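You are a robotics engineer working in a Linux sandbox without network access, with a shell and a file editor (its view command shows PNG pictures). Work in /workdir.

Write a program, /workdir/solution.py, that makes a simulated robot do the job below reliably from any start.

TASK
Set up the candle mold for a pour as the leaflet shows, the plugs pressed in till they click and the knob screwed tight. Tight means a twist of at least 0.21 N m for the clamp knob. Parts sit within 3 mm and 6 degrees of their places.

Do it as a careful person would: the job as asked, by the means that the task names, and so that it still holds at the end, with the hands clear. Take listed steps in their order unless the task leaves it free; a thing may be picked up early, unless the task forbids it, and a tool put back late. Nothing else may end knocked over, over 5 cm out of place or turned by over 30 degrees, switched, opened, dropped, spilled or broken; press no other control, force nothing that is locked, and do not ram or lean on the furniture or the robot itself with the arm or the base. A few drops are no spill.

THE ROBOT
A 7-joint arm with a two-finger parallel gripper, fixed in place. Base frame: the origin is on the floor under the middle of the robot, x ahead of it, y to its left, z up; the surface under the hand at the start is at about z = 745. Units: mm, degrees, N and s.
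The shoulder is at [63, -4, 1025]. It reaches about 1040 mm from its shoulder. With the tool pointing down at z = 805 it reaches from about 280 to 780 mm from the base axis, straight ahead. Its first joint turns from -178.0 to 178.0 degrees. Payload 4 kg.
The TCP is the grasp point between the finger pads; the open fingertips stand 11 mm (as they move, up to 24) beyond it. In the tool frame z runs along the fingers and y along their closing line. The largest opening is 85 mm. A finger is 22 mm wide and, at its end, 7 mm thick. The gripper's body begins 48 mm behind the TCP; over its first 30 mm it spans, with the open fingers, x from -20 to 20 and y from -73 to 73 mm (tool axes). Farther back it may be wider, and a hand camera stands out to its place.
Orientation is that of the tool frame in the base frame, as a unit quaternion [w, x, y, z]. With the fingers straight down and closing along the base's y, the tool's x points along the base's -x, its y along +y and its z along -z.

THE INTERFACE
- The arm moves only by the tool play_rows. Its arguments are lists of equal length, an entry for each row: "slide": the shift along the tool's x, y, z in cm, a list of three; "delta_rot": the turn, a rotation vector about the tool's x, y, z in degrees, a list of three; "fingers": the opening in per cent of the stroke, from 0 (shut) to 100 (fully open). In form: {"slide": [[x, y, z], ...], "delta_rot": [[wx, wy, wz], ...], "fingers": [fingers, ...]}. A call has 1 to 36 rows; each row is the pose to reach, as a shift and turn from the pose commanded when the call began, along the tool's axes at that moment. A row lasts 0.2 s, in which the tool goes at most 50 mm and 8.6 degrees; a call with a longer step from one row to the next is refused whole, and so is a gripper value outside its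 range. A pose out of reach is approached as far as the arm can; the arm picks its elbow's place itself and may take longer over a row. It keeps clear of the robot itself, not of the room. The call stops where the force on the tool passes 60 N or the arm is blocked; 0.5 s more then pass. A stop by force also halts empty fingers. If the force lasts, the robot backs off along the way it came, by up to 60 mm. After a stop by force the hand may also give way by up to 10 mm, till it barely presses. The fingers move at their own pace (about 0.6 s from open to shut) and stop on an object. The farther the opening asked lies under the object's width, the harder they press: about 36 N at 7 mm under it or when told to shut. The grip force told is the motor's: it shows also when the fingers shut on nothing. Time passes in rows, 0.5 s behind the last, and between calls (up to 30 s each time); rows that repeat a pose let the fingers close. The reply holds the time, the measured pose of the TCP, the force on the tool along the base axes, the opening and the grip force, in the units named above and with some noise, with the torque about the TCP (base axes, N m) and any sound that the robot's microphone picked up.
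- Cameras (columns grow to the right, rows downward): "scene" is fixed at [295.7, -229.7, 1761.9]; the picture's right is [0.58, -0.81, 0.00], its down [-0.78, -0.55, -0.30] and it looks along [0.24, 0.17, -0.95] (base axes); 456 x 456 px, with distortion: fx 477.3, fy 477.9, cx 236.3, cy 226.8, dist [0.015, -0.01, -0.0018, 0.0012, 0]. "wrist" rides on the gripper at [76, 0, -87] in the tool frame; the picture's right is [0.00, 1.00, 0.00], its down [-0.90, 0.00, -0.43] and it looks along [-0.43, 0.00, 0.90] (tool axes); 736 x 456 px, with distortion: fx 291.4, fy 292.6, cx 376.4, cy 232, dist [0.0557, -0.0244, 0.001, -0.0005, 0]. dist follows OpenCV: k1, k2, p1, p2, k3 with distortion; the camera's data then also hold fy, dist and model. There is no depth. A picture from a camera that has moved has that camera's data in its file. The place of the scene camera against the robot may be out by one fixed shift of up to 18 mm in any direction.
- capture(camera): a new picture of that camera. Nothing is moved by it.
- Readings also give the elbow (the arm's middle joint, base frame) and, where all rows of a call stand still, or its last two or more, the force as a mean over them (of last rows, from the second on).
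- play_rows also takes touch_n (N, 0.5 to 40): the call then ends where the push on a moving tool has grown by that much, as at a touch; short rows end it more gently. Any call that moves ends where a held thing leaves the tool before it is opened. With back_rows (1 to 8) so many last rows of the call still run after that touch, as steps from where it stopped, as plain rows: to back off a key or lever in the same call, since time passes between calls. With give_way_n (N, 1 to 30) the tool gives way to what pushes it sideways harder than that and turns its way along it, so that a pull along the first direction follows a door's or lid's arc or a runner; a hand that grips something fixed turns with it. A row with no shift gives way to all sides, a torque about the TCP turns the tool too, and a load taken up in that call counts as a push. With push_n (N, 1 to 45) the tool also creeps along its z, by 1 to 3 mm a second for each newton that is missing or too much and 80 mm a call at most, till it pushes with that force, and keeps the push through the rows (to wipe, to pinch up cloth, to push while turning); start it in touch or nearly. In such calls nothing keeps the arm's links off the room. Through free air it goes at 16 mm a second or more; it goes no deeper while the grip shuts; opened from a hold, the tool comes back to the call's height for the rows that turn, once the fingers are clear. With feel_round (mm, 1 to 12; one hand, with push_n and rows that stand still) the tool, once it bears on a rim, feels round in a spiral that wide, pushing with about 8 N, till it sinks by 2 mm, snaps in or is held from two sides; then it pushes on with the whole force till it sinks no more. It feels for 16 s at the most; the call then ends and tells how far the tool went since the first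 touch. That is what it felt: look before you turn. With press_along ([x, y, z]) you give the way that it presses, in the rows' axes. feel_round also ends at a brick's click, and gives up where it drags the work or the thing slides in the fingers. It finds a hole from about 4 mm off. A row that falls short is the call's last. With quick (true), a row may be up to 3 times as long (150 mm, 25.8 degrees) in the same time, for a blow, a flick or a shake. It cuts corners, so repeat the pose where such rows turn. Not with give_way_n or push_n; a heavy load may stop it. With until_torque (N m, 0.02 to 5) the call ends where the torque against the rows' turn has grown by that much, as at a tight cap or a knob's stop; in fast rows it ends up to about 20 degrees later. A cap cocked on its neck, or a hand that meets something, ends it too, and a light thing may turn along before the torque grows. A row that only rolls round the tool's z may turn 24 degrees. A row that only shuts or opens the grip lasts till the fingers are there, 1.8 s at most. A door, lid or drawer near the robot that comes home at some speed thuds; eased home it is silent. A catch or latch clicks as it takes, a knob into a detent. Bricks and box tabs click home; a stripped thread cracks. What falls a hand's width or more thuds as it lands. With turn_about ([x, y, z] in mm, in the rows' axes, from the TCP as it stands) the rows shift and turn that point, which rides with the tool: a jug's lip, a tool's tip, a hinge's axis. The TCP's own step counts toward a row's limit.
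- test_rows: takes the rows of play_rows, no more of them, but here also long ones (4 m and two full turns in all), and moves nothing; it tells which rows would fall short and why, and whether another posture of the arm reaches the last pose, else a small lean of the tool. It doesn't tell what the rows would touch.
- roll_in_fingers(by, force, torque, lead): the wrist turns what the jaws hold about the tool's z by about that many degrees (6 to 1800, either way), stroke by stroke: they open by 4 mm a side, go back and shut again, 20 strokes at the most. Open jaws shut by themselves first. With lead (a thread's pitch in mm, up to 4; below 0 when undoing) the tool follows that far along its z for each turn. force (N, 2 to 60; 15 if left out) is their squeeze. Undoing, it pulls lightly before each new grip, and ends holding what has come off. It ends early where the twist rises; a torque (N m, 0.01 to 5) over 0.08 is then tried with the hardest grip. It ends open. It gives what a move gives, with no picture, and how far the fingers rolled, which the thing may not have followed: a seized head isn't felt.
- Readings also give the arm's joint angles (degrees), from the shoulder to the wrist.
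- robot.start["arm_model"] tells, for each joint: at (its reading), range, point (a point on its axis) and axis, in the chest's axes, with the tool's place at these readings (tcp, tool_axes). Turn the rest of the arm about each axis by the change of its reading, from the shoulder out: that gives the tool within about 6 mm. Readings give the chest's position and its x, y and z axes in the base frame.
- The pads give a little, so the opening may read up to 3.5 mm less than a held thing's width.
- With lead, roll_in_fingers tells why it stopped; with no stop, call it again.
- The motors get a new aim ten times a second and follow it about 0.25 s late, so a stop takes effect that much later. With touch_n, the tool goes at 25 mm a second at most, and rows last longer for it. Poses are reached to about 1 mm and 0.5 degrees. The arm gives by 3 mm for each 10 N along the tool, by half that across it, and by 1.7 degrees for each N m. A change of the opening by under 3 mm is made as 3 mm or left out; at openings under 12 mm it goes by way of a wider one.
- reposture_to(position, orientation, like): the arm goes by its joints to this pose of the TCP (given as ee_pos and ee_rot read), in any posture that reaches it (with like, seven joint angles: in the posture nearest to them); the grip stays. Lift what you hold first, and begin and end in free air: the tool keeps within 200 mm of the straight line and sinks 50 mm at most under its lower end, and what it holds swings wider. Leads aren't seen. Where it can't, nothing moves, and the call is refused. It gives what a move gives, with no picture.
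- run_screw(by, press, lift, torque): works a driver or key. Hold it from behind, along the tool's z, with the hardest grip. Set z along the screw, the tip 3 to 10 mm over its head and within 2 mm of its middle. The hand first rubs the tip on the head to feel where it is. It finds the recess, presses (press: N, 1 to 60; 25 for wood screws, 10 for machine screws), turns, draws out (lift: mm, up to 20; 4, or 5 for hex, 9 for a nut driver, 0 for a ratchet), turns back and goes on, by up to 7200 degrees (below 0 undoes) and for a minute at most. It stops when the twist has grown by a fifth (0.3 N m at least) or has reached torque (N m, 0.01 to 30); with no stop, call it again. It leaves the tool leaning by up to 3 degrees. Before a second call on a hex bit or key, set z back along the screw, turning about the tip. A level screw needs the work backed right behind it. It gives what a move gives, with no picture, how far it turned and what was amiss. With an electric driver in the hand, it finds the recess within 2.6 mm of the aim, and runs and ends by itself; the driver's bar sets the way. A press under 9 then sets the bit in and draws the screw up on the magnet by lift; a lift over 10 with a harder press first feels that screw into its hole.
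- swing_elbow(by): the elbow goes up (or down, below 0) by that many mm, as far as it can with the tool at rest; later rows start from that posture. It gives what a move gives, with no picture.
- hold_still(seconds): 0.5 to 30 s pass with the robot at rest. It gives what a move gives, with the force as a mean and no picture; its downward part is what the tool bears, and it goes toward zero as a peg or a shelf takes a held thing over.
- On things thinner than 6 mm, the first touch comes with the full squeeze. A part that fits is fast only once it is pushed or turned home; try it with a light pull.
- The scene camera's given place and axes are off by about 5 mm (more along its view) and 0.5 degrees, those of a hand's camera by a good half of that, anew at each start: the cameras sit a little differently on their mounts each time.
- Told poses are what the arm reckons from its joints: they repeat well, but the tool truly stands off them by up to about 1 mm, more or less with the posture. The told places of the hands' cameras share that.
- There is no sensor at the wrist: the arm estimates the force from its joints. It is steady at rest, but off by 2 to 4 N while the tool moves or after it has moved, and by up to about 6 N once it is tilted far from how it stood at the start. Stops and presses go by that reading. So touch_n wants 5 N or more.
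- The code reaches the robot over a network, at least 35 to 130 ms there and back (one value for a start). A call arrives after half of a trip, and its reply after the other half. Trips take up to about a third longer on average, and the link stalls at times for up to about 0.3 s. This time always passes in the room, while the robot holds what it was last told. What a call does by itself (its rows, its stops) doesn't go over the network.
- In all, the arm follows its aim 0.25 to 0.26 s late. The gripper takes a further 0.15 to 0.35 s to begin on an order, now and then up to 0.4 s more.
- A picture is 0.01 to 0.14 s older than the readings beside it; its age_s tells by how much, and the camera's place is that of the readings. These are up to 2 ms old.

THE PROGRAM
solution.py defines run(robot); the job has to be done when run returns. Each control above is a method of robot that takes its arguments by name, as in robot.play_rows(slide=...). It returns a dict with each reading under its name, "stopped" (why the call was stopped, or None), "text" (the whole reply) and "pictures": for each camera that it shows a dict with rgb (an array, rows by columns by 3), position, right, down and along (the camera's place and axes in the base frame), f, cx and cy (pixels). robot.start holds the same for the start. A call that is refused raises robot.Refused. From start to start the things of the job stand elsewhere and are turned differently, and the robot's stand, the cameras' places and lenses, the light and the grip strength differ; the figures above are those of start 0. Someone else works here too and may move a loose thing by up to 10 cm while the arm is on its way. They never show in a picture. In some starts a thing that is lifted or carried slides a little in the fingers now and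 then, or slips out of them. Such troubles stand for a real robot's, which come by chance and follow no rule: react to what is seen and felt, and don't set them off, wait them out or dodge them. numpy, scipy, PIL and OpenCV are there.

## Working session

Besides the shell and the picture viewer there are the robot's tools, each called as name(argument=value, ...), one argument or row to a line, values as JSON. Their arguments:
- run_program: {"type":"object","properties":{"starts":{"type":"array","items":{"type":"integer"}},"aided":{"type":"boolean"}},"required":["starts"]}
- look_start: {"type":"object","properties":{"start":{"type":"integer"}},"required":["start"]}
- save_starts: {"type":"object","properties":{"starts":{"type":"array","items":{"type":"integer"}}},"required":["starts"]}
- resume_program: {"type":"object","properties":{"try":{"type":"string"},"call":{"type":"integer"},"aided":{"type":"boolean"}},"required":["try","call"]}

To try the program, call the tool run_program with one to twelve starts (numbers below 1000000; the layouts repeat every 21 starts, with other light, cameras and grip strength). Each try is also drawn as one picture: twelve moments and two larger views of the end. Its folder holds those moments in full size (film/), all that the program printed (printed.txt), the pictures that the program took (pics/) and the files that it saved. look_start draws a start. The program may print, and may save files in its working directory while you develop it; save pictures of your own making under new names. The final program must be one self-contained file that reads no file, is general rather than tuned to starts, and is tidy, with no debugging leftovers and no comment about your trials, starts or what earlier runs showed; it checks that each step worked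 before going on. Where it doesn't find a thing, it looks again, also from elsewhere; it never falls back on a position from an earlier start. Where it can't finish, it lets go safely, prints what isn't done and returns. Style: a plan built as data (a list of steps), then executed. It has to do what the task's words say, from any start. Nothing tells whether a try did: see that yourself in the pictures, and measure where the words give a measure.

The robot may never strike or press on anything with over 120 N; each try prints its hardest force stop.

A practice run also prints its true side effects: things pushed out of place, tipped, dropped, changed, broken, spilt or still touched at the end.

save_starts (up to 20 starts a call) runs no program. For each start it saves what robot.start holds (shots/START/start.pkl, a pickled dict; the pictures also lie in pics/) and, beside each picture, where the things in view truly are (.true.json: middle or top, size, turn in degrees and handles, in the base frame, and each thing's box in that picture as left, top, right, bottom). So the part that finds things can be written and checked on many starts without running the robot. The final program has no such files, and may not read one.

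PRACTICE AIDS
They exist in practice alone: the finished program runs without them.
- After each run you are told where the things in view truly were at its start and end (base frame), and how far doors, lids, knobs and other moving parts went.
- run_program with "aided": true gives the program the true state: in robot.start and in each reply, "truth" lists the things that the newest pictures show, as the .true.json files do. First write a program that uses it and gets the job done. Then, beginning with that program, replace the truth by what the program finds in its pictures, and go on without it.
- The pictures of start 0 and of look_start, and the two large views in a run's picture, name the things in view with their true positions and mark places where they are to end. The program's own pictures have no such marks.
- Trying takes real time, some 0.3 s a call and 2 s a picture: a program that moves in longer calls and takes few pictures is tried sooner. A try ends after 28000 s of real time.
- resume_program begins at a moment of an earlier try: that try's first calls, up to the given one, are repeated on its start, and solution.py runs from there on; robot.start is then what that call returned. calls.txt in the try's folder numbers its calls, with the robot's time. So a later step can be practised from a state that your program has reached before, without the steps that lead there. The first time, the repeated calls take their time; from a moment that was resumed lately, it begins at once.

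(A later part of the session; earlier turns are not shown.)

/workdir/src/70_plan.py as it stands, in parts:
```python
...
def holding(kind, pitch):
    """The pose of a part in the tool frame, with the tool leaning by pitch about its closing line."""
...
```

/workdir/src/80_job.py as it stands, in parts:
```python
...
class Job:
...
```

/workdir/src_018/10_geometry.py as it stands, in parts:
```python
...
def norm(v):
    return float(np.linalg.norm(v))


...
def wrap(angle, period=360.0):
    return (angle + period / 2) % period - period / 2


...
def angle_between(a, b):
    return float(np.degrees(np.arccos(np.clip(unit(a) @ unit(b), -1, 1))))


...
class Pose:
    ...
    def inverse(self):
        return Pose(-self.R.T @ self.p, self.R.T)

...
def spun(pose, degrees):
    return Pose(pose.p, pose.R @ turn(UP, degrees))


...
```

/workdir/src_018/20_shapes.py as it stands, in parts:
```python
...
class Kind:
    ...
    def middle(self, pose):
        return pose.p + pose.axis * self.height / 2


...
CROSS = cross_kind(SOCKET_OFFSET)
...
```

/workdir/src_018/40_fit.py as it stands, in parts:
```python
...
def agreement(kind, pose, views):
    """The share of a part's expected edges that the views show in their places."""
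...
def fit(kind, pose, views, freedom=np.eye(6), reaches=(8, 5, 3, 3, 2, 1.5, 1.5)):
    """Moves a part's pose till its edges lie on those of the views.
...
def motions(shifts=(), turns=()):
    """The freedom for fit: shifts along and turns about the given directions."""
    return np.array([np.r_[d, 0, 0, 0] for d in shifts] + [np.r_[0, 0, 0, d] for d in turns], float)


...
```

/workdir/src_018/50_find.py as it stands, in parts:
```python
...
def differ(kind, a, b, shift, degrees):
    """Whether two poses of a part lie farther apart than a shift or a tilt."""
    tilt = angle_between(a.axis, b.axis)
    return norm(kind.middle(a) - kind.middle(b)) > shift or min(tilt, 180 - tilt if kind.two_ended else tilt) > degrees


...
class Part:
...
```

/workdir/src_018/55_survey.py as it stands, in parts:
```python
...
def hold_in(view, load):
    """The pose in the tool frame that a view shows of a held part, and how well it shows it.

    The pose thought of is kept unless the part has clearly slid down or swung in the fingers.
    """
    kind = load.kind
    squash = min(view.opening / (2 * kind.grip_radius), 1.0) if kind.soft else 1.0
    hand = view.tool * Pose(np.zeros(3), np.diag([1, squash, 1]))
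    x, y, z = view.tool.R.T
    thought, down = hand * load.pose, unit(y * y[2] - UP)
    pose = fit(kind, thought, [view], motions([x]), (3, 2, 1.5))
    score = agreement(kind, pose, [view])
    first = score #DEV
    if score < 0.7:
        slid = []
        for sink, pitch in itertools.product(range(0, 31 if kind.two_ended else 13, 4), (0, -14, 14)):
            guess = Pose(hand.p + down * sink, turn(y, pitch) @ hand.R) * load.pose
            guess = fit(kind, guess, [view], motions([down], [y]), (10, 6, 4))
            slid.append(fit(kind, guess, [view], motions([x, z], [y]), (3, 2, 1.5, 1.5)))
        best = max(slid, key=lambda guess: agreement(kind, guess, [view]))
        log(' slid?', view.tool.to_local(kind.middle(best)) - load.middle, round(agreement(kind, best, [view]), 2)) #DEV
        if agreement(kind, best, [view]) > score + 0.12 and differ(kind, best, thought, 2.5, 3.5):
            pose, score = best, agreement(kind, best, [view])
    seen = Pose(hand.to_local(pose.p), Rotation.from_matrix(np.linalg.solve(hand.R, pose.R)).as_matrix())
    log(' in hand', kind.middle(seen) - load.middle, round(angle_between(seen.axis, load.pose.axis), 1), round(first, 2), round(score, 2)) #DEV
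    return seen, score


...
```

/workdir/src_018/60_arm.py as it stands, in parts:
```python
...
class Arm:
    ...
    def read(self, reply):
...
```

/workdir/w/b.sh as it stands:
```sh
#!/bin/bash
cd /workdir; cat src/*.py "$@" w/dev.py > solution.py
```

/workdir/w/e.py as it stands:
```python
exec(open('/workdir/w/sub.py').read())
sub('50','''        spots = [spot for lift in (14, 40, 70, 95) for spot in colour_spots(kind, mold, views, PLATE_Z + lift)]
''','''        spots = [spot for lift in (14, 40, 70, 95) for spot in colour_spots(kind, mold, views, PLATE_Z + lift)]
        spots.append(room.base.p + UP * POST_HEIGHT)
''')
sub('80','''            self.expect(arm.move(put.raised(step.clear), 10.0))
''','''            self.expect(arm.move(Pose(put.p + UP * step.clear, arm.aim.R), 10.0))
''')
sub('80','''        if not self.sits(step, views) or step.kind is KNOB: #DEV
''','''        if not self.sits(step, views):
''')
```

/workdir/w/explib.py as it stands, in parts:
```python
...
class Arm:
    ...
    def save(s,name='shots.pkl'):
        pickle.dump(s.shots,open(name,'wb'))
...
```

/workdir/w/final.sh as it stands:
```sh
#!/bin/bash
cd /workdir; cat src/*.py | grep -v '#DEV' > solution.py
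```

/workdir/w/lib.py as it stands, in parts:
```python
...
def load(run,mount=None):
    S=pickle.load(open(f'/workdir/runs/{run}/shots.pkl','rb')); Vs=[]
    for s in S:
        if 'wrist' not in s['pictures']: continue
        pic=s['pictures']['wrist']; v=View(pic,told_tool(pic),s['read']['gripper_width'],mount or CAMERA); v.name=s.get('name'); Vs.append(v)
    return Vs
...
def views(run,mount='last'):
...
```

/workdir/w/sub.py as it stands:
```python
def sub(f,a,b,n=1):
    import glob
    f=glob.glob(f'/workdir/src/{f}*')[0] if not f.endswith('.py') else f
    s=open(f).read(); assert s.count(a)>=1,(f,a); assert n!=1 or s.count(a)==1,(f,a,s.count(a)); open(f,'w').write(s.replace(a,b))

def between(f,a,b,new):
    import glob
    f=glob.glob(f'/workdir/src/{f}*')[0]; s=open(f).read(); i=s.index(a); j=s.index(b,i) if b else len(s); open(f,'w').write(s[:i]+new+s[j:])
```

View /workdir/runs/022_start2001/film.png

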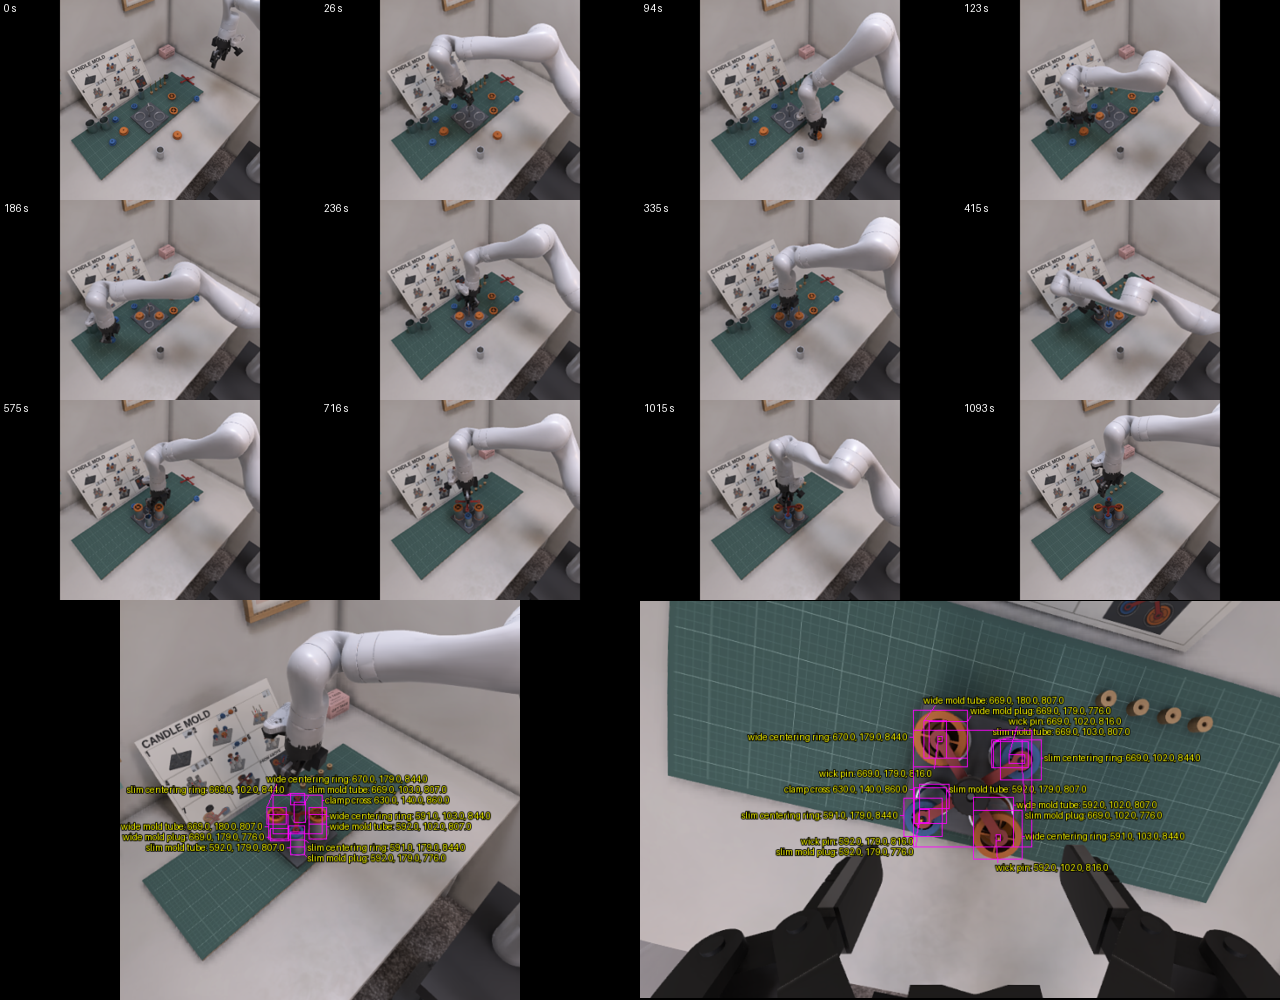

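```bash
cd /workdir; sed -i "s/^sub('50'/sub('55'/" w/e.py && python w/e.py && cp -r src src_022 && w/final.sh; grep -n '[^.]log(\|_tb\|DEV' solution.py; wc solution.py; python -c "import solution"; awk 'length>125 {print NR": "length}' solution.py
```

```text
  2130  12220 101111 solution.py
969: 126
1451: 128
1830: 131
```

```bash
cd /workdir; cat w/seg.sh; cat w/p6.py; bash w/seg.sh 022_start2001 "step 13" "zzz" 200 | grep -v '^  #' | head -120
```

```text
#!/bin/bash
# seg.sh run from-pattern to-pattern [width]
grep -v -E "^ base|slid\?|capture|^ still" /workdir/runs/$1/log.txt | sed -E 's/ M=\[[^]]*\]//; s/play_rows //; s/; the commanded pose.*//; s/the force on the tool changed by as much as was asked/touch/; s/ ?mean force: \[[^]]*\]//; s/ ?\|? ?hardest press of base, trunk or arm so far: [0-9]+ N//; s/ ?\|? ?stops so far: [0-9]+//; s/out of reach, approached as far as the arm can/OOR/; s/ +/ /g; s/, /,/g; s/ t=[0-9.]+//; s/ g=[0-9.]+//; s/^(rescan [0-9]+ [0-9]+).*/\1/' | awk -v a="$2" -v b="$3" '!on&&index($0,a){on=1} on&&index($0,b){exit} on' | cut -c1-${4:-190}
exec(open('/workdir/w/lib.py').read())
import re
for run in sys.argv[1:]:
    V=views(run); txt=open(f'/workdir/runs/{run}/log.txt').read().split('\n')
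    l=[t for t in txt if t.startswith('mount')][-1]; m=re.search(r'base \[([^]]*)\] (\S+)',l); base=Pose(np.array(m[1].split(),float),turn(UP,float(m[2])))
    def vi(i): return [int(t.split('view ')[1]) for t in txt[:i] if 'capture view' in t][-1]
    def spins(vs):
        out=[]
        for step in PLAN[12:16]:
            T=spun(Pose(base.to_world(step.spot+UP*step.seat),base.R),step.spin)
            u=[v for v in vs if v.sees(T.p+UP*16)]
            if not u: out.append(None); continue
            p=fit(step.kind,T,u,SIDEWAYS,(3,2,1.5))
            out.append(round(wrap(with_spokes_on_axes(Part(step.kind,p),u).yaw-T.yaw,90)))
        return out
    try:
        c=[i for i,l in enumerate(txt) if l.startswith(' sits cross')][-1]; k=vi(c)
        s17=[i for i,l in enumerate(txt) if l.startswith('STEP step 17')][0]; j=vi(s17)
        kn=[i for i,l in enumerate(txt) if l.startswith(' sits knob')]
    except IndexError: print(run,'-'); continue
    print(run,'inspect before',spins(V[j-3:j+1]),'after cross',spins([V[k]]),'inspect',spins(V[k+1:k+5]),'knob',spins([V[vi(i)] for i in kn]),flush=True)
STEP step 13 (wide ring) calls 302 time 518.2
take wide ring [645.26 -57.53 761.67] pitch 0 cost 7.4
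 #303 11 p=[644.3,-57.3,822.5] F=[1.6,-0.4,0.7] w=61.2 J=[1,50,14,73,-12,59,-32] 
 #305 11 p=[644.8,-57.3,823.0] F=[-0.5,0.7,-0.8] w=61.2 J=[-8,50,-4,72,4,58,28] 
 ways [(0,0.91,0.0),(174,0.48,0.0)]
 seen [645.52 -57.47 761.94] moved [0.25 0.06 0.27] tilt 0.0 [0.9,0.92]
 #307 2 p=[644.8,-56.8,807.0] F=[-0.3,-0.1,0.0] w=61.2 J=[-8,51,-5,73,5,56,32] 
 #308 5 {'touch_n': 10} p=[644.8,-56.9,782.0] F=[1.3,0.7,1.0] w=61.2 J=[-8,53,-5,74,5,53,32] 
 #309 2 p=[644.8,-56.9,782.3] F=[1.3,0.6,1.1] w=48.0 J=[-8,53,-5,74,5,53,32]
 hold off [ 0.24 -0. 0.26] width 48.0
 #310 3 p=[644.2,-57.1,807.6] F=[0.9,-1.0,0.0] w=48.0 J=[-8,51,-5,73,5,56,32] 
 #311 15 p=[667.0,180.3,902.2] F=[0.5,0.7,-0.1] w=48.0 J=[11,52,-14,53,12,75,47] 
 in hand [-0.25 -0. 0. ] 0.0 0.49 0.49
 #313 2 {'touch_n': 12} p=[667.3,180.5,892.0] F=[0.4,0.5,0.2] w=48.0 J=[11,52,-14,54,12,74,47] 
 #314 1 p=[668.2,179.5,892.0] F=[0.2,0.5,0.4] w=48.0 J=[11,53,-14,53,12,76,48] 
 #315 1 p=[668.0,179.6,892.0] F=[0.2,0.5,0.5] w=48.0 J=[11,53,-14,53,12,76,48] 
 #316 15 {'touch_n': 8} p=[668.5,180.1,864.4] F=[0.7,0.0,0.8] w=48.0 J=[11,54,-14,55,12,72,47] stopped in row 15: touch
 touched at [ 0.61 0.12 -0.36]
 #317 2 p=[668.5,180.2,864.4] F=[0.9,0.2,0.2] w=61.9 J=[11,54,-14,55,12,72,47]
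 #318 3 p=[667.6,179.9,904.8] F=[0.9,0.3,-2.1] w=61.9 J=[11,52,-14,52,11,77,48] 
 sits wide ring 1 [0.2 0.51 0. ] 0.0 0.93
 askew -1.0
STEP step 14 (wide ring) calls 319 time 548.4
take wide ring [563.14 16.58 761.43] pitch 0 cost 8.1
 #320 15 p=[561.8,17.1,821.9] F=[1.4,0.4,1.2] w=61.9 J=[-11,42,-21,92,19,49,83] 
 #322 11 p=[561.7,17.1,822.1] F=[0.6,0.6,0.4] w=61.9 J=[0,40,-3,93,2,47,26] 
 ways [(0,0.88,0.0),(173,0.48,0.0)]
 seen [562.79 16.44 761.61] moved [-0.35 -0.14 0.18] tilt 0.0 [0.88,0.88]
 #324 2 p=[562.0,16.9,805.6] F=[0.5,-0.1,0.1] w=61.9 J=[0,42,-2,93,2,45,26] 
 #325 5 {'touch_n': 10} p=[562.2,16.7,780.8] F=[0.7,-0.2,0.6] w=61.9 J=[0,44,-2,94,2,42,26] 
 #326 2 p=[562.3,16.7,781.3] F=[0.5,-0.2,0.5] w=48.4 J=[0,44,-2,94,2,42,26]
 hold off [ 0.31 0. -0.41] width 48.4
 #327 3 p=[561.6,16.7,806.6] F=[0.9,0.6,-1.9] w=48.4 J=[0,42,-2,93,2,45,26] 
 #328 12 p=[590.0,103.7,900.6] F=[0.0,0.8,-0.5] w=48.4 J=[15,38,7,79,-5,63,-17] 
 in hand [-0.04 0. -0. ] 0.0 0.46 0.46
 #330 2 {'touch_n': 12} p=[590.1,103.4,890.2] F=[1.3,1.1,0.0] w=48.4 J=[15,39,7,80,-5,62,-17] 
 #331 1 p=[589.8,103.4,892.3] F=[2.4,0.6,-1.4] w=48.4 J=[15,38,7,81,-5,61,-17] 
 #332 1 p=[591.6,103.6,890.9] F=[0.9,0.2,-0.4] w=48.4 J=[15,39,7,80,-5,62,-17] 
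 #333 1 p=[590.7,102.5,891.1] F=[1.1,0.4,-0.7] w=48.4 J=[15,39,7,80,-5,62,-17] 
 #334 15 {'touch_n': 8} p=[591.3,103.3,863.4] F=[1.6,-0.2,-0.3] w=48.4 J=[15,41,7,82,-5,58,-17] stopped in row 15: touch
 touched at [ 0.44 0.09 -0.68]
 #335 2 p=[591.3,103.3,863.4] F=[1.7,-0.2,-0.9] w=61.9 J=[15,41,7,82,-5,58,-17]
 #336 3 p=[590.4,102.6,903.9] F=[0.8,0.3,-0.6] w=61.9 J=[15,38,7,79,-5,64,-17] 
 sits wide ring 1 [0.77 0.8 0. ] 0.0 0.94
 askew 0.0
STEP step 15 (slim ring) calls 337 time 576.2
take slim ring [749.08 154.81 762.09] pitch 0 cost 12.6
 #338 14 p=[748.4,154.4,824.9] F=[-0.1,0.6,-1.2] w=49.2 J=[15,69,10,28,-9,83,-34] 
 #340 9 p=[748.5,154.0,825.1] F=[0.3,0.8,-1.5] w=49.2 J=[13,69,3,29,-3,82,14] 
 ways [(0,0.88,0.0),(172,0.54,0.0)]
 seen [749.02 154.6 761.79] moved [-0.06 -0.2 -0.3 ] tilt 0.0 [0.88,0.88]
 #342 2 p=[748.3,154.3,809.0] F=[0.8,2.3,-0.6] w=49.2 J=[13,69,2,30,-2,80,18] 
 #343 5 {'touch_n': 10} p=[748.6,153.9,783.0] F=[1.0,1.5,-0.3] w=49.2 J=[13,71,2,32,-2,77,18] 
 #344 2 p=[748.5,153.8,784.3] F=[0.7,1.8,0.0] w=36.4 J=[13,71,2,32,-2,77,18]
 hold off [ 0.68 -0. 0.73] width 36.4
 #345 3 p=[748.2,154.1,808.7] F=[0.6,1.1,-0.6] w=36.4 J=[13,69,2,31,-2,80,18] 
 #346 14 p=[589.8,180.3,904.1] F=[0.5,-0.6,-0.6] w=36.4 J=[24,40,9,75,-6,65,-24] 
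 in hand [-0.29 0. -0. ] 0.0 0.47 0.47
 #348 2 {'touch_n': 12} p=[589.3,179.7,893.7] F=[0.6,0.8,0.4] w=36.4 J=[24,41,9,76,-6,63,-24] 
 #349 1 p=[590.3,180.9,893.8] F=[0.2,0.5,0.2] w=36.4 J=[24,41,9,75,-6,64,-25] 
 #350 1 p=[590.1,180.5,895.3] F=[-0.1,1.0,-0.8] w=36.4 J=[24,41,9,76,-6,64,-24] 
 #351 1 p=[590.9,179.7,893.6] F=[0.4,0.8,-0.7] w=36.4 J=[23,41,9,76,-6,64,-24] 
 #352 15 {'touch_n': 8} p=[591.0,179.8,866.1] F=[-0.1,0.1,-0.1] w=36.4 J=[23,43,8,78,-6,60,-24] stopped in row 15: touch
 touched at [ 0.84 -0.51 -0.81]
 #353 2 p=[591.0,179.8,866.0] F=[0.0,0.1,-0.8] w=49.2 J=[23,43,8,78,-6,60,-24]
 #354 3 p=[589.8,180.1,907.3] F=[-0.1,-0.5,-2.3] w=49.2 J=[24,40,9,75,-6,65,-24] 
 sits slim ring 1 [0.71 0.13 0. ] 0.0 0.91
 askew 0.0
STEP step 16 (slim ring) calls 355 time 604.9
take slim ring [ 528.77 -151.72 757.72] pitch -15 cost 30.2
 #356 8 p=[531.0,-22.3,879.0] F=[1.7,2.0,-1.0] w=49.2 J=[-1,29,5,102,-7,44,6] 
 #357 8 p=[495.3,-146.4,814.2] F=[1.6,2.7,-1.2] w=49.2 J=[-34,32,-9,121,-42,13,12] 
 #358 8 p=[493.4,-154.3,811.4] F=[1.4,2.7,-1.1] w=49.2 J=[-60,41,-42,127,-65,-11,-8] 
 #360 swing_elbow 0 {'by': 150} p=[493.6,-154.3,811.6] F=[0.6,1.7,-1.2] w=49.2 J=[-47,35,-23,128,32,-5,-108] OOR: row 1
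 #361 8 p=[493.2,-154.2,812.1] F=[-0.1,0.4,-1.1] w=49.2 J=[-63,45,-52,116,55,26,-71] 
 #362 swing_elbow 0 {'by': 150} p=[493.5,-153.9,811.7] F=[0.3,1.4,-1.4] w=49.2 J=[-31,33,-3,118,-38,19,16] OOR: row 1
 #363 8 p=[493.5,-154.2,811.3] F=[0.9,0.4,0.4] w=49.2 J=[-19,34,14,114,-43,31,-19] 
 #364 8 p=[493.4,-154.3,811.2] F=[1.3,0.4,0.2] w=49.2 J=[-24,32,8,125,-82,20,-40] 
 #365 5 p=[493.3,-154.0,811.7] F=[0.5,1.6,-0.1] w=49.2 J=[-24,32,8,128,-102,20,-47] 
 ways [(37,0.89,0.0),(137,0.51,0.0)]
 seen [ 528.56 -154.25 759.84] moved [-0.21 -2.54 2.13] tilt 36.8 [0.91,0.87]
 #367 8 p=[492.9,-154.8,811.7] F=[0.3,0.8,-0.8] w=49.2 J=[-19,33,14,119,-58,25,-35] 
 #368 8 p=[494.8,-156.1,814.2] F=[0.9,1.4,-1.1] w=49.2 J=[-12,35,23,115,-55,34,-56] 
 #369 swing_elbow 0 {'by': 150} p=[494.8,-156.3,814.3] F=[0.5,2.0,-1.3] w=49.2 J=[-22,34,10,115,-45,28,-65] OOR: row 1
 #370 8 p=[495.2,-156.5,814.2] F=[-0.2,0.7,0.4] w=49.2 J=[-30,32,2,126,-90,17,-78] 
 #371 2 p=[495.3,-156.3,814.2] F=[0.1,1.2,-0.7] w=49.2 J=[-30,32,1,126,-94,17,-78] 
 #372 2 p=[502.1,-155.5,800.8] F=[-0.8,1.1,0.0] w=49.2 J=[-29,35,2,126,-100,18,-72] 
 #373 5 {'touch_n': 10} p=[514.4,-154.3,778.5] F=[0.5,-0.1,-0.5] w=49.2 J=[-26,39,5,124,-109,19,-65] 
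 #374 2 p=[514.5,-154.2,778.4] F=[0.8,0.1,0.2] w=36.0 J=[-26,39,5,124,-109,19,-65]
 hold off [-1.03 0. 0.23] width 36.0
 #375 3 p=[514.2,-154.5,803.7] F=[0.7,0.9,-1.3] w=36.0 J=[-29,35,0,124,-96,16,-78] 
 #376 8 p=[522.2,-140.5,808.7] F=[1.1,-1.2,-1.3] w=36.0 J=[-18,34,9,116,-52,22,-69] 
 #377 8 p=[589.2,-28.1,853.1] F=[-1.1,-0.7,-0.5] w=36.0 J=[12,38,22,93,-15,45,-70] 
 #378 swing_elbow 0 {'by': 150} p=[589.2,-27.6,853.8] F=[-1.2,-0.1,-0.3] w=36.0 J=[12,38,21,94,-15,45,-70] OOR: row 1
 #379 8 p=[667.0,103.1,905.3] F=[0.7,0.9,-0.9] w=36.0 J=[25,49,24,61,-8,72,-80] 
 in hand [ 0.51 -0. 0. ] 0.0 0.48 0.48
 #381 2 {'touch_n': 12} p=[667.1,103.0,894.9] F=[0.0,0.2,0.3] w=36.0 J=[25,49,24,62,-8,70,-80] 
 #382 1 p=[668.0,103.2,894.3] F=[0.3,0.5,-0.1] w=36.0 J=[25,50,24,61,-9,71,-80] 
 #383 15 {'touch_n': 8} p=[668.6,103.2,868.2] F=[-0.2,0.0,0.5] w=36.0 J=[25,51,23,64,-9,67,-80] stopped in row 15: touch
 touched at [ 0.41 -0.01 0.53]
 #384 2 p=[668.6,103.2,868.2] F=[-0.2,0.0,-0.1] w=49.9 J=[25,51,23,64,-9,67,-80]
 #385 3 p=[665.9,109.8,908.3] F=[0.5,-0.1,-1.4] w=49.9 J=[26,49,24,60,-8,72,-81] 
 sits slim ring 1 [1. 0.33 0. ] 0.0 0.88
 askew 0.0
 #387 14 p=[555.3,60.6,960.1] F=[1.7,0.8,-0.4] w=84.8 J=[7,22,0,97,0,49,0] 
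 #389 8 p=[556.6,217.1,960.1] F=[0.4,-0.6,-0.6] w=85.2 J=[20,28,-5,88,3,52,-3] 
 #391 6 p=[676.4,216.5,960.4] F=[0.2,0.9,-0.9] w=84.8 J=[18,42,-3,61,2,64,-2] 
 #393 8 p=[675.4,60.3,960.2] F=[0.1,0.6,-0.8] w=85.2 J=[5,37,0,71,0,60,0] 
rescan 2 16
STEP step 17 (cross) calls 394 time 672.6
take cross [ 681.48 -253.22 758.73] pitch 0 cost 6.9
 #395 17 p=[679.8,-261.4,821.2] F=[0.8,1.4,0.6] w=36.4 J=[-25,66,5,38,-11,81,0] 
 #397 11 p=[680.4,-261.6,821.8] F=[1.4,1.4,-1.1] w=36.4 J=[-22,66,16,38,-21,82,-66] 
 ways [(7,0.67,0.0),(170,0.26,0.06)]
 seen [ 682.38 -253.89 760.53] moved [ 0.9 -0.66 1.79] tilt 6.6 [0.6,0.74]
GONE knob [ 799.25 -163.58 762.04] [0.24]
 #399 13 p=[665.0,-238.5,960.7] F=[1.2,0.1,-0.5] w=85.2 J=[-20,42,4,63,-3,64,2] 
 #401 8 p=[664.5,-81.2,960.4] F=[0.7,0.2,-1.0] w=85.2 J=[-7,36,0,73,0,59,0] 
 #403 6 p=[784.4,-82.1,960.3] F=[0.0,0.4,-0.9] w=85.2 J=[-6,56,1,32,-1,79,0] 
 #405 8 p=[778.5,-237.5,959.9] F=[0.9,1.6,0.0] w=85.2 J=[-18,61,3,22,-2,82,1] 
```

```bash
cd /workdir; python w/p6.py 022_start2001 2>&1 | tail -30; ls runs/022_start2001 runs/022_start2001/film; cat runs/022_start2001/printed.txt
```

```text
022_start2001 inspect before [-1, 0, 0, 0] after cross [2, 3, 3, 1] inspect [2, 3, 5, 0] knob [2, 3, 5, 1]
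runs/022_start2001:
calls.txt
film
film.png
log.txt
pics
printed.txt
solution.py
views.pkl

runs/022_start2001/film:
00_0s.png
01_26s.png
02_94s.png
03_123s.png
04_186s.png
05_236s.png
06_335s.png
07_415s.png
08_575s.png
09_716s.png
10_1015s.png
11_1093s.png
step 5 (pin): the pin is not in the fingers
The mold is set up.
```

```bash
cd /workdir; bash w/seg.sh 022_start2001 "GONE knob" "step 18" 200 | tail -75; python w/p6.py 022_start2003 022_start2005 022_start2007 022_start2009 022_start2011 022_start2016 022_start2019
```

```text
 ways [(7,0.8,0.0),(171,0.26,0.01)]
 seen [ 682.24 -253.69 760.43] moved [ 0.37 -0.42 0.31] tilt 6.9 [0.77,0.82]
 #411 2 p=[680.3,-259.1,808.1] F=[0.5,-0.1,0.5] w=36.8 J=[-22,66,11,40,-17,78,-58] 
 #412 6 {'touch_n': 10} p=[680.9,-256.8,781.4] F=[1.0,-0.2,0.6] w=36.8 J=[-22,67,11,42,-17,75,-58] 
 #413 2 p=[681.0,-256.7,781.5] F=[1.1,0.6,0.0] w=24.0 J=[-22,67,11,42,-17,75,-58]
 hold off [-0.41 0. -0.04] width 24.0
 #414 3 p=[680.3,-256.0,806.7] F=[1.4,0.2,-1.3] w=24.0 J=[-22,65,11,41,-17,78,-59] 
 #415 23 p=[629.0,142.5,925.2] F=[1.5,-1.3,-1.5] w=24.0 J=[5,45,-18,64,13,73,32] 
 in hand [ 0.81 -0. -0. ] 0.0 0.51 0.51
 #417 2 {'touch_n': 12} p=[629.0,141.8,914.3] F=[0.9,-0.5,-0.5] w=23.6 J=[5,45,-18,66,13,71,32] 
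 #418 1 p=[630.3,143.0,916.5] F=[0.3,-1.4,-1.9] w=23.6 J=[5,45,-18,65,13,72,32] 
 #419 1 p=[629.4,142.0,915.7] F=[0.8,-0.8,-1.6] w=23.6 J=[5,45,-18,65,13,72,32] 
 #420 17 {'touch_n': 8} p=[629.6,141.5,885.9] F=[0.8,-0.8,-0.2] w=23.6 J=[5,47,-18,68,14,67,31] stopped in row 16: touch
 touched at [-0.24 -0.59 4.32]
 #421 4 p=[629.5,142.6,925.5] F=[1.4,-0.1,-2.8] w=23.6 J=[6,44,-18,64,13,73,32] 
 #422 3 p=[629.6,142.5,925.3] F=[1.4,-0.1,-2.7] w=23.6 J=[6,45,-18,64,13,73,32]
 in hand [0.62 0. 0. ] 0.0 0.07 0.07
 #424 2 {'touch_n': 12} p=[630.0,142.5,915.3] F=[0.9,0.1,-1.2] w=23.6 J=[6,45,-18,65,13,71,32] 
 #425 17 {'touch_n': 8} p=[629.9,141.9,887.9] F=[1.2,-1.3,0.9] w=23.2 J=[6,46,-17,68,14,68,31] stopped in row 14: touch
 touched at [ 0.06 -0.19 6.32]
 #426 10 {'push_n': 10,'feel_round': 5,'press_along': [0.0008498437679830335,6.839906245559302e-15,0.9999996388827197]} p=[629.1,140.8,887.8] F=[1.8,0.2,-0.3] w=23.2 J=[5,46,-18,70,14,65,31] | the too
 felt to [-0.74 -1.29 6.22]
 #427 4 p=[627.8,142.2,926.0] F=[0.4,-0.9,-2.2] w=23.2 J=[5,43,-18,67,13,70,32] 
 #428 3 p=[628.0,142.0,926.0] F=[0.5,-0.9,-2.2] w=23.2 J=[5,43,-18,67,13,70,32]
 in hand [ 0.52 -0. -0. ] 0.0 0.08 0.08
 #430 2 {'touch_n': 12} p=[628.7,141.3,915.0] F=[1.6,0.7,-1.4] w=23.2 J=[5,44,-18,68,13,69,32] 
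 #431 1 p=[629.2,142.7,916.3] F=[1.8,0.9,-0.9] w=23.2 J=[6,45,-18,66,13,71,32] 
 #432 1 p=[630.2,141.6,916.0] F=[1.9,0.7,-1.2] w=23.2 J=[6,45,-18,65,13,72,32] 
 #433 1 p=[629.4,142.3,915.6] F=[1.6,0.5,-1.3] w=23.2 J=[5,45,-18,65,13,72,33] 
 #434 17 {'touch_n': 8} p=[629.9,141.6,887.9] F=[2.3,-0.7,-0.4] w=23.2 J=[5,46,-17,68,13,67,32] stopped in row 15: touch
 touched at [ 0.06 -0.49 6.32]
 #435 10 {'push_n': 10,'feel_round': 5,'press_along': [-0.005467331353985086,0.0008179845665276745,0.9999847194778103]} p=[630.7,140.4,887.8] F=[-2.8,4.8,4.1] w=23.2 J=[4,46,-17,68,12,67,33] | the too
 felt to [ 0.86 -1.69 6.22]
 #436 4 p=[630.5,137.8,923.3] F=[1.1,-0.6,-2.9] w=23.2 J=[5,45,-18,65,12,72,33] 
 #437 4 p=[630.0,142.2,925.5] F=[1.6,-0.8,-1.5] w=23.2 J=[5,45,-18,64,12,73,33] 
 in hand [ 0.38 -0. 0. ] 0.0 0.08 0.08
 #439 2 {'touch_n': 12} p=[630.6,142.4,915.5] F=[1.1,0.6,-1.1] w=23.2 J=[5,45,-17,65,12,71,32] 
 #440 1 p=[629.9,142.0,915.5] F=[0.1,0.7,-1.3] w=23.2 J=[6,45,-17,65,13,72,32] 
 #441 17 {'touch_n': 8} p=[629.9,141.7,887.5] F=[0.9,-0.6,0.8] w=23.2 J=[6,47,-17,68,13,68,32] stopped in row 15: touch
 touched at [ 0.06 -0.39 5.92]
 #442 10 {'push_n': 10,'feel_round': 5,'press_along': [0.012560964486138866,-0.007867523858694839,0.9998901560869129]} p=[629.8,140.2,887.1] F=[0.3,5.8,7.9] w=23.2 J=[5,46,-17,68,13,66,33] | the tool 
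 felt to [-0.04 -1.89 5.52]
 #443 5 p=[630.6,137.4,920.3] F=[0.3,-0.2,-2.5] w=23.2 J=[6,45,-16,64,13,73,32] 
park cross [449.89 162.04 774.29]
 #444 16 p=[448.4,160.9,801.5] F=[2.1,0.5,-1.3] w=23.2 J=[14,36,-13,109,13,37,10] 
 in hand [ 0.34 0. -0. ] 0.0 0.08 0.08
 #446 9 {'touch_n': 6} p=[448.6,161.1,773.4] F=[1.2,0.9,-0.2] w=23.2 J=[14,40,-12,110,14,32,9] stopped in row 9: touch
 #447 2 p=[448.5,161.1,773.3] F=[1.5,0.8,-1.1] w=36.8 J=[14,40,-12,110,14,32,9]
 #448 3 p=[449.4,161.6,816.1] F=[1.6,1.0,-2.3] w=36.8 J=[13,35,-14,108,13,39,11] 
STEP step 17 (cross) calls 448 time 804.6
take cross [448.12 160.59 752.12] pitch 0 cost 7.0
 #449 13 p=[449.2,161.4,815.3] F=[-0.1,0.5,-1.2] w=36.8 J=[29,34,9,108,-6,39,-52] 
 #451 11 p=[449.0,161.3,816.0] F=[1.2,-0.6,-0.8] w=36.8 J=[16,35,-10,108,11,40,3] 
 ways [(0,0.75,0.0),(180,0.0,0.0)]
 seen [448.91 161.91 753.02] moved [0.8 1.32 0.9 ] tilt 0.0 [0.73,0.78]
 #453 2 p=[448.7,161.6,800.4] F=[-0.5,0.6,0.1] w=36.8 J=[16,36,-10,109,11,36,2] 
 #454 6 {'touch_n': 10} p=[449.1,161.5,773.8] F=[1.7,-0.1,-1.1] w=36.8 J=[17,39,-9,110,12,32,1] 
 #455 2 p=[449.1,161.4,774.1] F=[1.9,-0.2,-1.1] w=24.0 J=[17,39,-9,110,12,32,1]
 hold off [ 0.52 -0. -0.25] width 24.0
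 #456 3 p=[449.3,161.8,798.8] F=[0.7,0.6,-2.5] w=24.0 J=[16,36,-10,109,11,36,2] 
 #457 15 p=[630.5,142.3,924.0] F=[0.0,0.1,-2.1] w=24.0 J=[10,45,-10,62,8,75,16] 
 in hand [-0.12 0. -0. ] 0.0 0.49 0.49
 #459 2 {'touch_n': 12} p=[630.2,142.0,913.8] F=[0.5,-0.4,-0.9] w=24.0 J=[10,45,-10,63,8,73,16] 
 #460 1 p=[630.1,142.4,915.4] F=[0.9,-0.4,-1.0] w=24.0 J=[9,45,-10,64,8,72,16] 
 #461 1 p=[629.5,141.4,915.3] F=[0.2,0.1,-1.0] w=24.0 J=[9,45,-10,64,8,72,16] 
 #462 17 {'touch_n': 8} p=[629.9,141.4,880.9] F=[1.6,0.5,0.3] w=24.0 J=[9,46,-10,68,8,67,16] stopped in row 17: touch
 touched at [ 0.43 -0.25 -0.47]
 #463 2 p=[629.4,140.6,881.1] F=[1.6,0.5,-0.2] w=37.2 J=[9,46,-10,68,8,67,16]
 #464 3 p=[629.0,141.2,923.6] F=[1.3,0.3,-1.2] w=37.2 J=[9,44,-10,64,8,73,16] 
 sits cross 1 [0.23 0.28 0. ] 0.0 0.73
 #466 7 p=[556.0,60.7,962.1] F=[1.1,1.1,-1.6] w=85.2 J=[4,23,-4,96,4,50,-3] 
 #468 8 p=[556.7,217.2,959.9] F=[0.8,0.6,-0.5] w=85.2 J=[18,28,-10,87,7,54,-6] 
 #470 6 p=[677.3,217.9,958.3] F=[0.4,-0.3,-1.1] w=85.2 J=[16,44,-7,60,6,66,-4] 
 #472 8 p=[675.9,60.7,961.5] F=[1.4,1.4,-0.2] w=85.2 J=[4,38,-4,70,4,61,-3] 
rescan 1 17
022_start2003 inspect before [1, 0, 1, 0] after cross [1, 0, 0, 1] inspect [1, 0, 1, 0] knob [1, 0, 2, 0]
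022_start2005 inspect before [3, 1, 0, 0] after cross [3, None, None, 1] inspect [3, 1, 0, 0] knob [3, 1, 1, 1]
022_start2007 inspect before [0, -1, 0, 0] after cross [0, None, None, 0] inspect [0, -1, 0, 0] knob [0, -1, -1, -1]
022_start2009 inspect before [3, 1, 0, -1] after cross [3, 0, -1, 0] inspect [3, 1, 0, -1] knob [2, 1, 0, -1]
022_start2011 inspect before [0, 1, 1, -1] after cross [0, None, 1, None] inspect [0, 1, 2, -1] knob [1, 1, 1, -1]
022_start2016 inspect before [-1, 1, -2, 0] after cross [-1, 1, -1, 1] inspect [-1, 1, -1, 0] knob [0, 1, -1, 0]
022_start2019 inspect before [0, -1, 0, 0] after cross [0, None, None, 1] inspect [0, -1, 0, 1] knob [0, -1, -1, 0]
```

```bash
cd /workdir; cat w/lib.py; cat > w/q1.py <<'EOF'
exec(open('/workdir/w/lib.py').read())
V=views('022_start2001')
import pickle
recs=[]
with open('/workdir/runs/022_start2001/views.pkl','rb') as f:
    while True:
        try: recs.append(pickle.load(f))
        except EOFError: break
ims=[r['pic']['rgb'] for r in recs if r['call'] in (416,423,429,445,458,465)]
print([r['call'] for r in recs if 410<r['call']<470])
import numpy as np
from PIL import Image
ims=[im[130:456,180:580] for im in ims]
Image.fromarray(np.vstack([np.hstack(ims[:3]),np.hstack(ims[3:6])])).save('/workdir/w/m.png')
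EOF
python w/q1.py
```

```text
import glob, pickle, json, sys, time
def log(*a): pass
for _f in sorted(glob.glob('/workdir/src/*.py')): exec(compile(open(_f).read(),_f,'exec'))
np.set_printoptions(suppress=True,precision=2,linewidth=200)
def told_tool(pic):
    return Pose(pic['position'],Rotation.from_matrix(np.c_[pic['right'],pic['down'],pic['along']]).as_matrix())*CAMERA.inverse()
def load(run,mount=None):
    S=pickle.load(open(f'/workdir/runs/{run}/shots.pkl','rb')); Vs=[]
    for s in S:
        if 'wrist' not in s['pictures']: continue
        pic=s['pictures']['wrist']; v=View(pic,told_tool(pic),s['read']['gripper_width'],mount or CAMERA); v.name=s.get('name'); Vs.append(v)
    return Vs
def draw(view,items,centre=None,half=70,zoom=3,gain=1.3):
    c=np.round(view.project(items[0][0].middle(items[0][1]) if centre is None else centre)).astype(int)
    M=np.array([[zoom,0,-(c[0]-half)*zoom],[0,zoom,-(c[1]-half)*zoom]],float)
    im=cv2.warpAffine(np.clip(view.rgb[:,:,::-1]*gain,0,255).astype(np.uint8),M,(int(2*half*zoom),)*2,flags=cv2.INTER_CUBIC)
    for kind,pose in items:
        f=match_edges(kind,pose,view,2.0)
        if not f: continue
        for p,o,w in zip(view.project(f[0]),f[2],f[3]):
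            q=M@np.r_[p,1]; cv2.circle(im,(int(round(q[0])),int(round(q[1]))),1,(0,255,0) if w*np.exp(-.5*(o/.8)**2)>.5 else (255,0,255),-1)
    return im
def sheet(L,n,name='w/m.png'):
    L=list(L)
    while len(L)%n: L.append(L[0]*0)
    cv2.imwrite('/workdir/'+name,np.vstack([np.hstack(L[k:k+n]) for k in range(0,len(L),n)]))
def views(run,mount='last'):
    f=open(f'/workdir/runs/{run}/views.pkl','rb'); D=[]; out=[]
    try:
        while 1:
            d=pickle.load(f); D+=d if isinstance(d,list) else [d]
    except EOFError: pass
    for d in D:
        v=View(d['pic'],Pose(*d['tool']),d['opening'],Pose(*D[-1]['mount']) if mount=='last' else mount); v.truth=d['truth']; v.call=d['call']; out.append(v)
    return out
def truth(i):
    T={}
    for c in('scene','wrist'):
        for t in json.load(open(f'/workdir/shots/{i%21}/pics/000_{c}.true.json'))['things']: T[(t['name'],tuple(t['centre']))]=t
    return list(T.values())
def recal(run):
    V=views(run)[:12 if run<'008' else 15]
    base=find_base(Chart((480,-20),(700,400)),V[6:8] if run<'008' else V[1:3]); m,base,e=calibrate(base,V); return views(run,m),base,m,e
[416, 423, 429, 438, 445, 450, 452, 458, 465, 467, 469]
```

View /workdir/w/m.png

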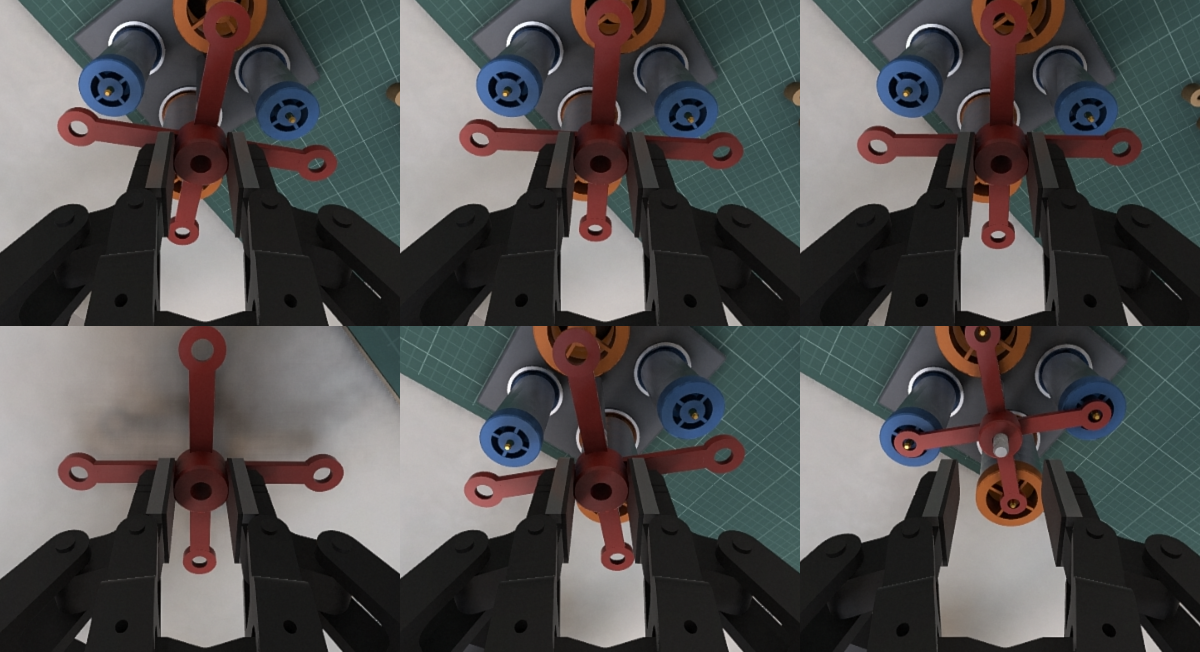

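```bash
cd /workdir; cat > w/e.py <<'EOF'
exec(open('/workdir/w/sub.py').read())
sub('55','''    pose = fit(kind, thought, [view], motions([x]), (3, 2, 1.5))
''','''    swivel = [thought.axis] if kind is CROSS else []
    pose = fit(kind, thought, [view], motions([x], swivel), (3, 2, 1.5))
''')
sub('55','''        best = max(slid, key=lambda guess: agreement(kind, guess, [view]))
''','''        for spin in range(-42, 48, 6) if swivel else ():
            guess = fit(kind, spun(thought, spin), [view], motions([], swivel), (10, 6))
            slid.append(fit(kind, guess, [view], motions([x], swivel), (4, 3, 2, 1.5)))
        best = max(slid, key=lambda guess: agreement(kind, guess, [view]))
''')
sub('55','''has clearly slid down or swung in the fingers.''','''has clearly slid down, swung or swivelled in the fingers.''')
sub('50','''    """Whether two poses of a part lie farther apart than a shift or a tilt."""
    tilt = angle_between(a.axis, b.axis)
    return norm(kind.middle(a) - kind.middle(b)) > shift or min(tilt, 180 - tilt if kind.two_ended else tilt) > degrees
''','''    """Whether two poses of a part lie farther apart than a shift or an angle."""
    angle = angle_between(a.axis, b.axis)
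    if kind.two_ended:
        angle = min(angle, 180 - angle)
    elif kind is CROSS:
        angle = max(angle, abs(wrap((a.inverse() * b).yaw, kind.period)))
    return norm(kind.middle(a) - kind.middle(b)) > shift or angle > degrees
''')
EOF
python w/e.py && cat > w/q2.py <<'EOF'
exec(open('/workdir/w/lib.py').read())
import re
def log(*a): print('   ',*a)
V={v.call:v for v in views('022_start2001')}
load=Part(CROSS,holding(CROSS,0))
for s in (10,-10):
  print('assumed spin',s)
  load=Part(CROSS,spun(holding(CROSS,0),s))
  for c in (416,423,429,438,445,458):
    t=time.process_time(); seen,score=hold_in(V[c],load)
    print(c,round(score,2),'spin',round((load.pose.inverse()*seen).yaw,1),'differ',differ(CROSS,seen,load.pose,1.6,3.0),round(time.process_time()-t,1))
EOF
python w/q2.py
```

```text
assumed spin 10
     slid? [ 0.6 -0.   0. ] 0.64
     in hand [0.6 0.  0. ] 0.0 0.06 0.64
416 0.64 spin -19.9 differ True 1.7
     slid? [1.05 0.   0.  ] 0.51
     in hand [ 1.05  0.   -0.  ] 0.0 0.1 0.51
423 0.51 spin -13.2 differ True 1.7
     slid? [ 0.33 -0.    0.  ] 0.52
     in hand [ 0.33 -0.   -0.  ] 0.0 0.09 0.52
429 0.52 spin -10.2 differ True 1.7
     slid? [ 0.05 -0.    0.  ] 0.56
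     in hand [ 0.05 -0.    0.  ] 0.0 0.08 0.56
438 0.56 spin -10.3 differ True 1.7
     slid? [ 0.12 -0.   -0.  ] 0.61
     in hand [ 0.12 -0.   -0.  ] 0.0 0.09 0.61
445 0.61 spin -10.0 differ True 1.7
     slid? [0.16 0.   0.  ] 0.52
     in hand [ 0.16 -0.   -0.  ] 0.0 0.52 0.52
458 0.52 spin 0.3 differ False 1.8
assumed spin -10
     slid? [0.4  0.   0.27] 0.65
     in hand [ 0.57 -0.    0.  ] 0.0 0.64 0.64
416 0.64 spin 0.1 differ False 1.7
     slid? [ 1.06 -0.    0.  ] 0.52
     in hand [ 1.06 -0.    0.  ] 0.0 0.08 0.52
423 0.52 spin 6.8 differ True 1.7
     slid? [ 0.32 -0.    0.  ] 0.52
     in hand [ 0.32 -0.    0.  ] 0.0 0.09 0.52
429 0.52 spin 9.8 differ True 1.7
     slid? [ 0.05  0.   -0.  ] 0.56
     in hand [ 0.05  0.   -0.  ] 0.0 0.08 0.56
438 0.56 spin 9.7 differ True 1.7
     slid? [ 0.12 -0.    0.  ] 0.61
     in hand [ 0.12 -0.    0.  ] 0.0 0.08 0.61
445 0.61 spin 10.0 differ True 1.6
     slid? [0.15 0.   0.  ] 0.52
     in hand [ 0.15 -0.    0.  ] 0.0 0.08 0.52
458 0.52 spin 20.5 differ True 1.7
```

```bash
cd /workdir; cat > w/stage5.py <<'EOF'

_take = Job.take
def _staged_take(self, part, grasp):
    _take(self, part, grasp)
    if part.kind is CROSS and not getattr(self, '_staged', 0):
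        self._staged = 1
        self.load.pose = spun(self.load.pose, 9 if int(part.pose.p[0]) % 2 else -14)
        log('STAGED spin')
Job.take = _staged_take
EOF
w/b.sh w/stage5.py; python -c "import solution"; rm -f log.txt views.pkl
```

```text
(no output)
```

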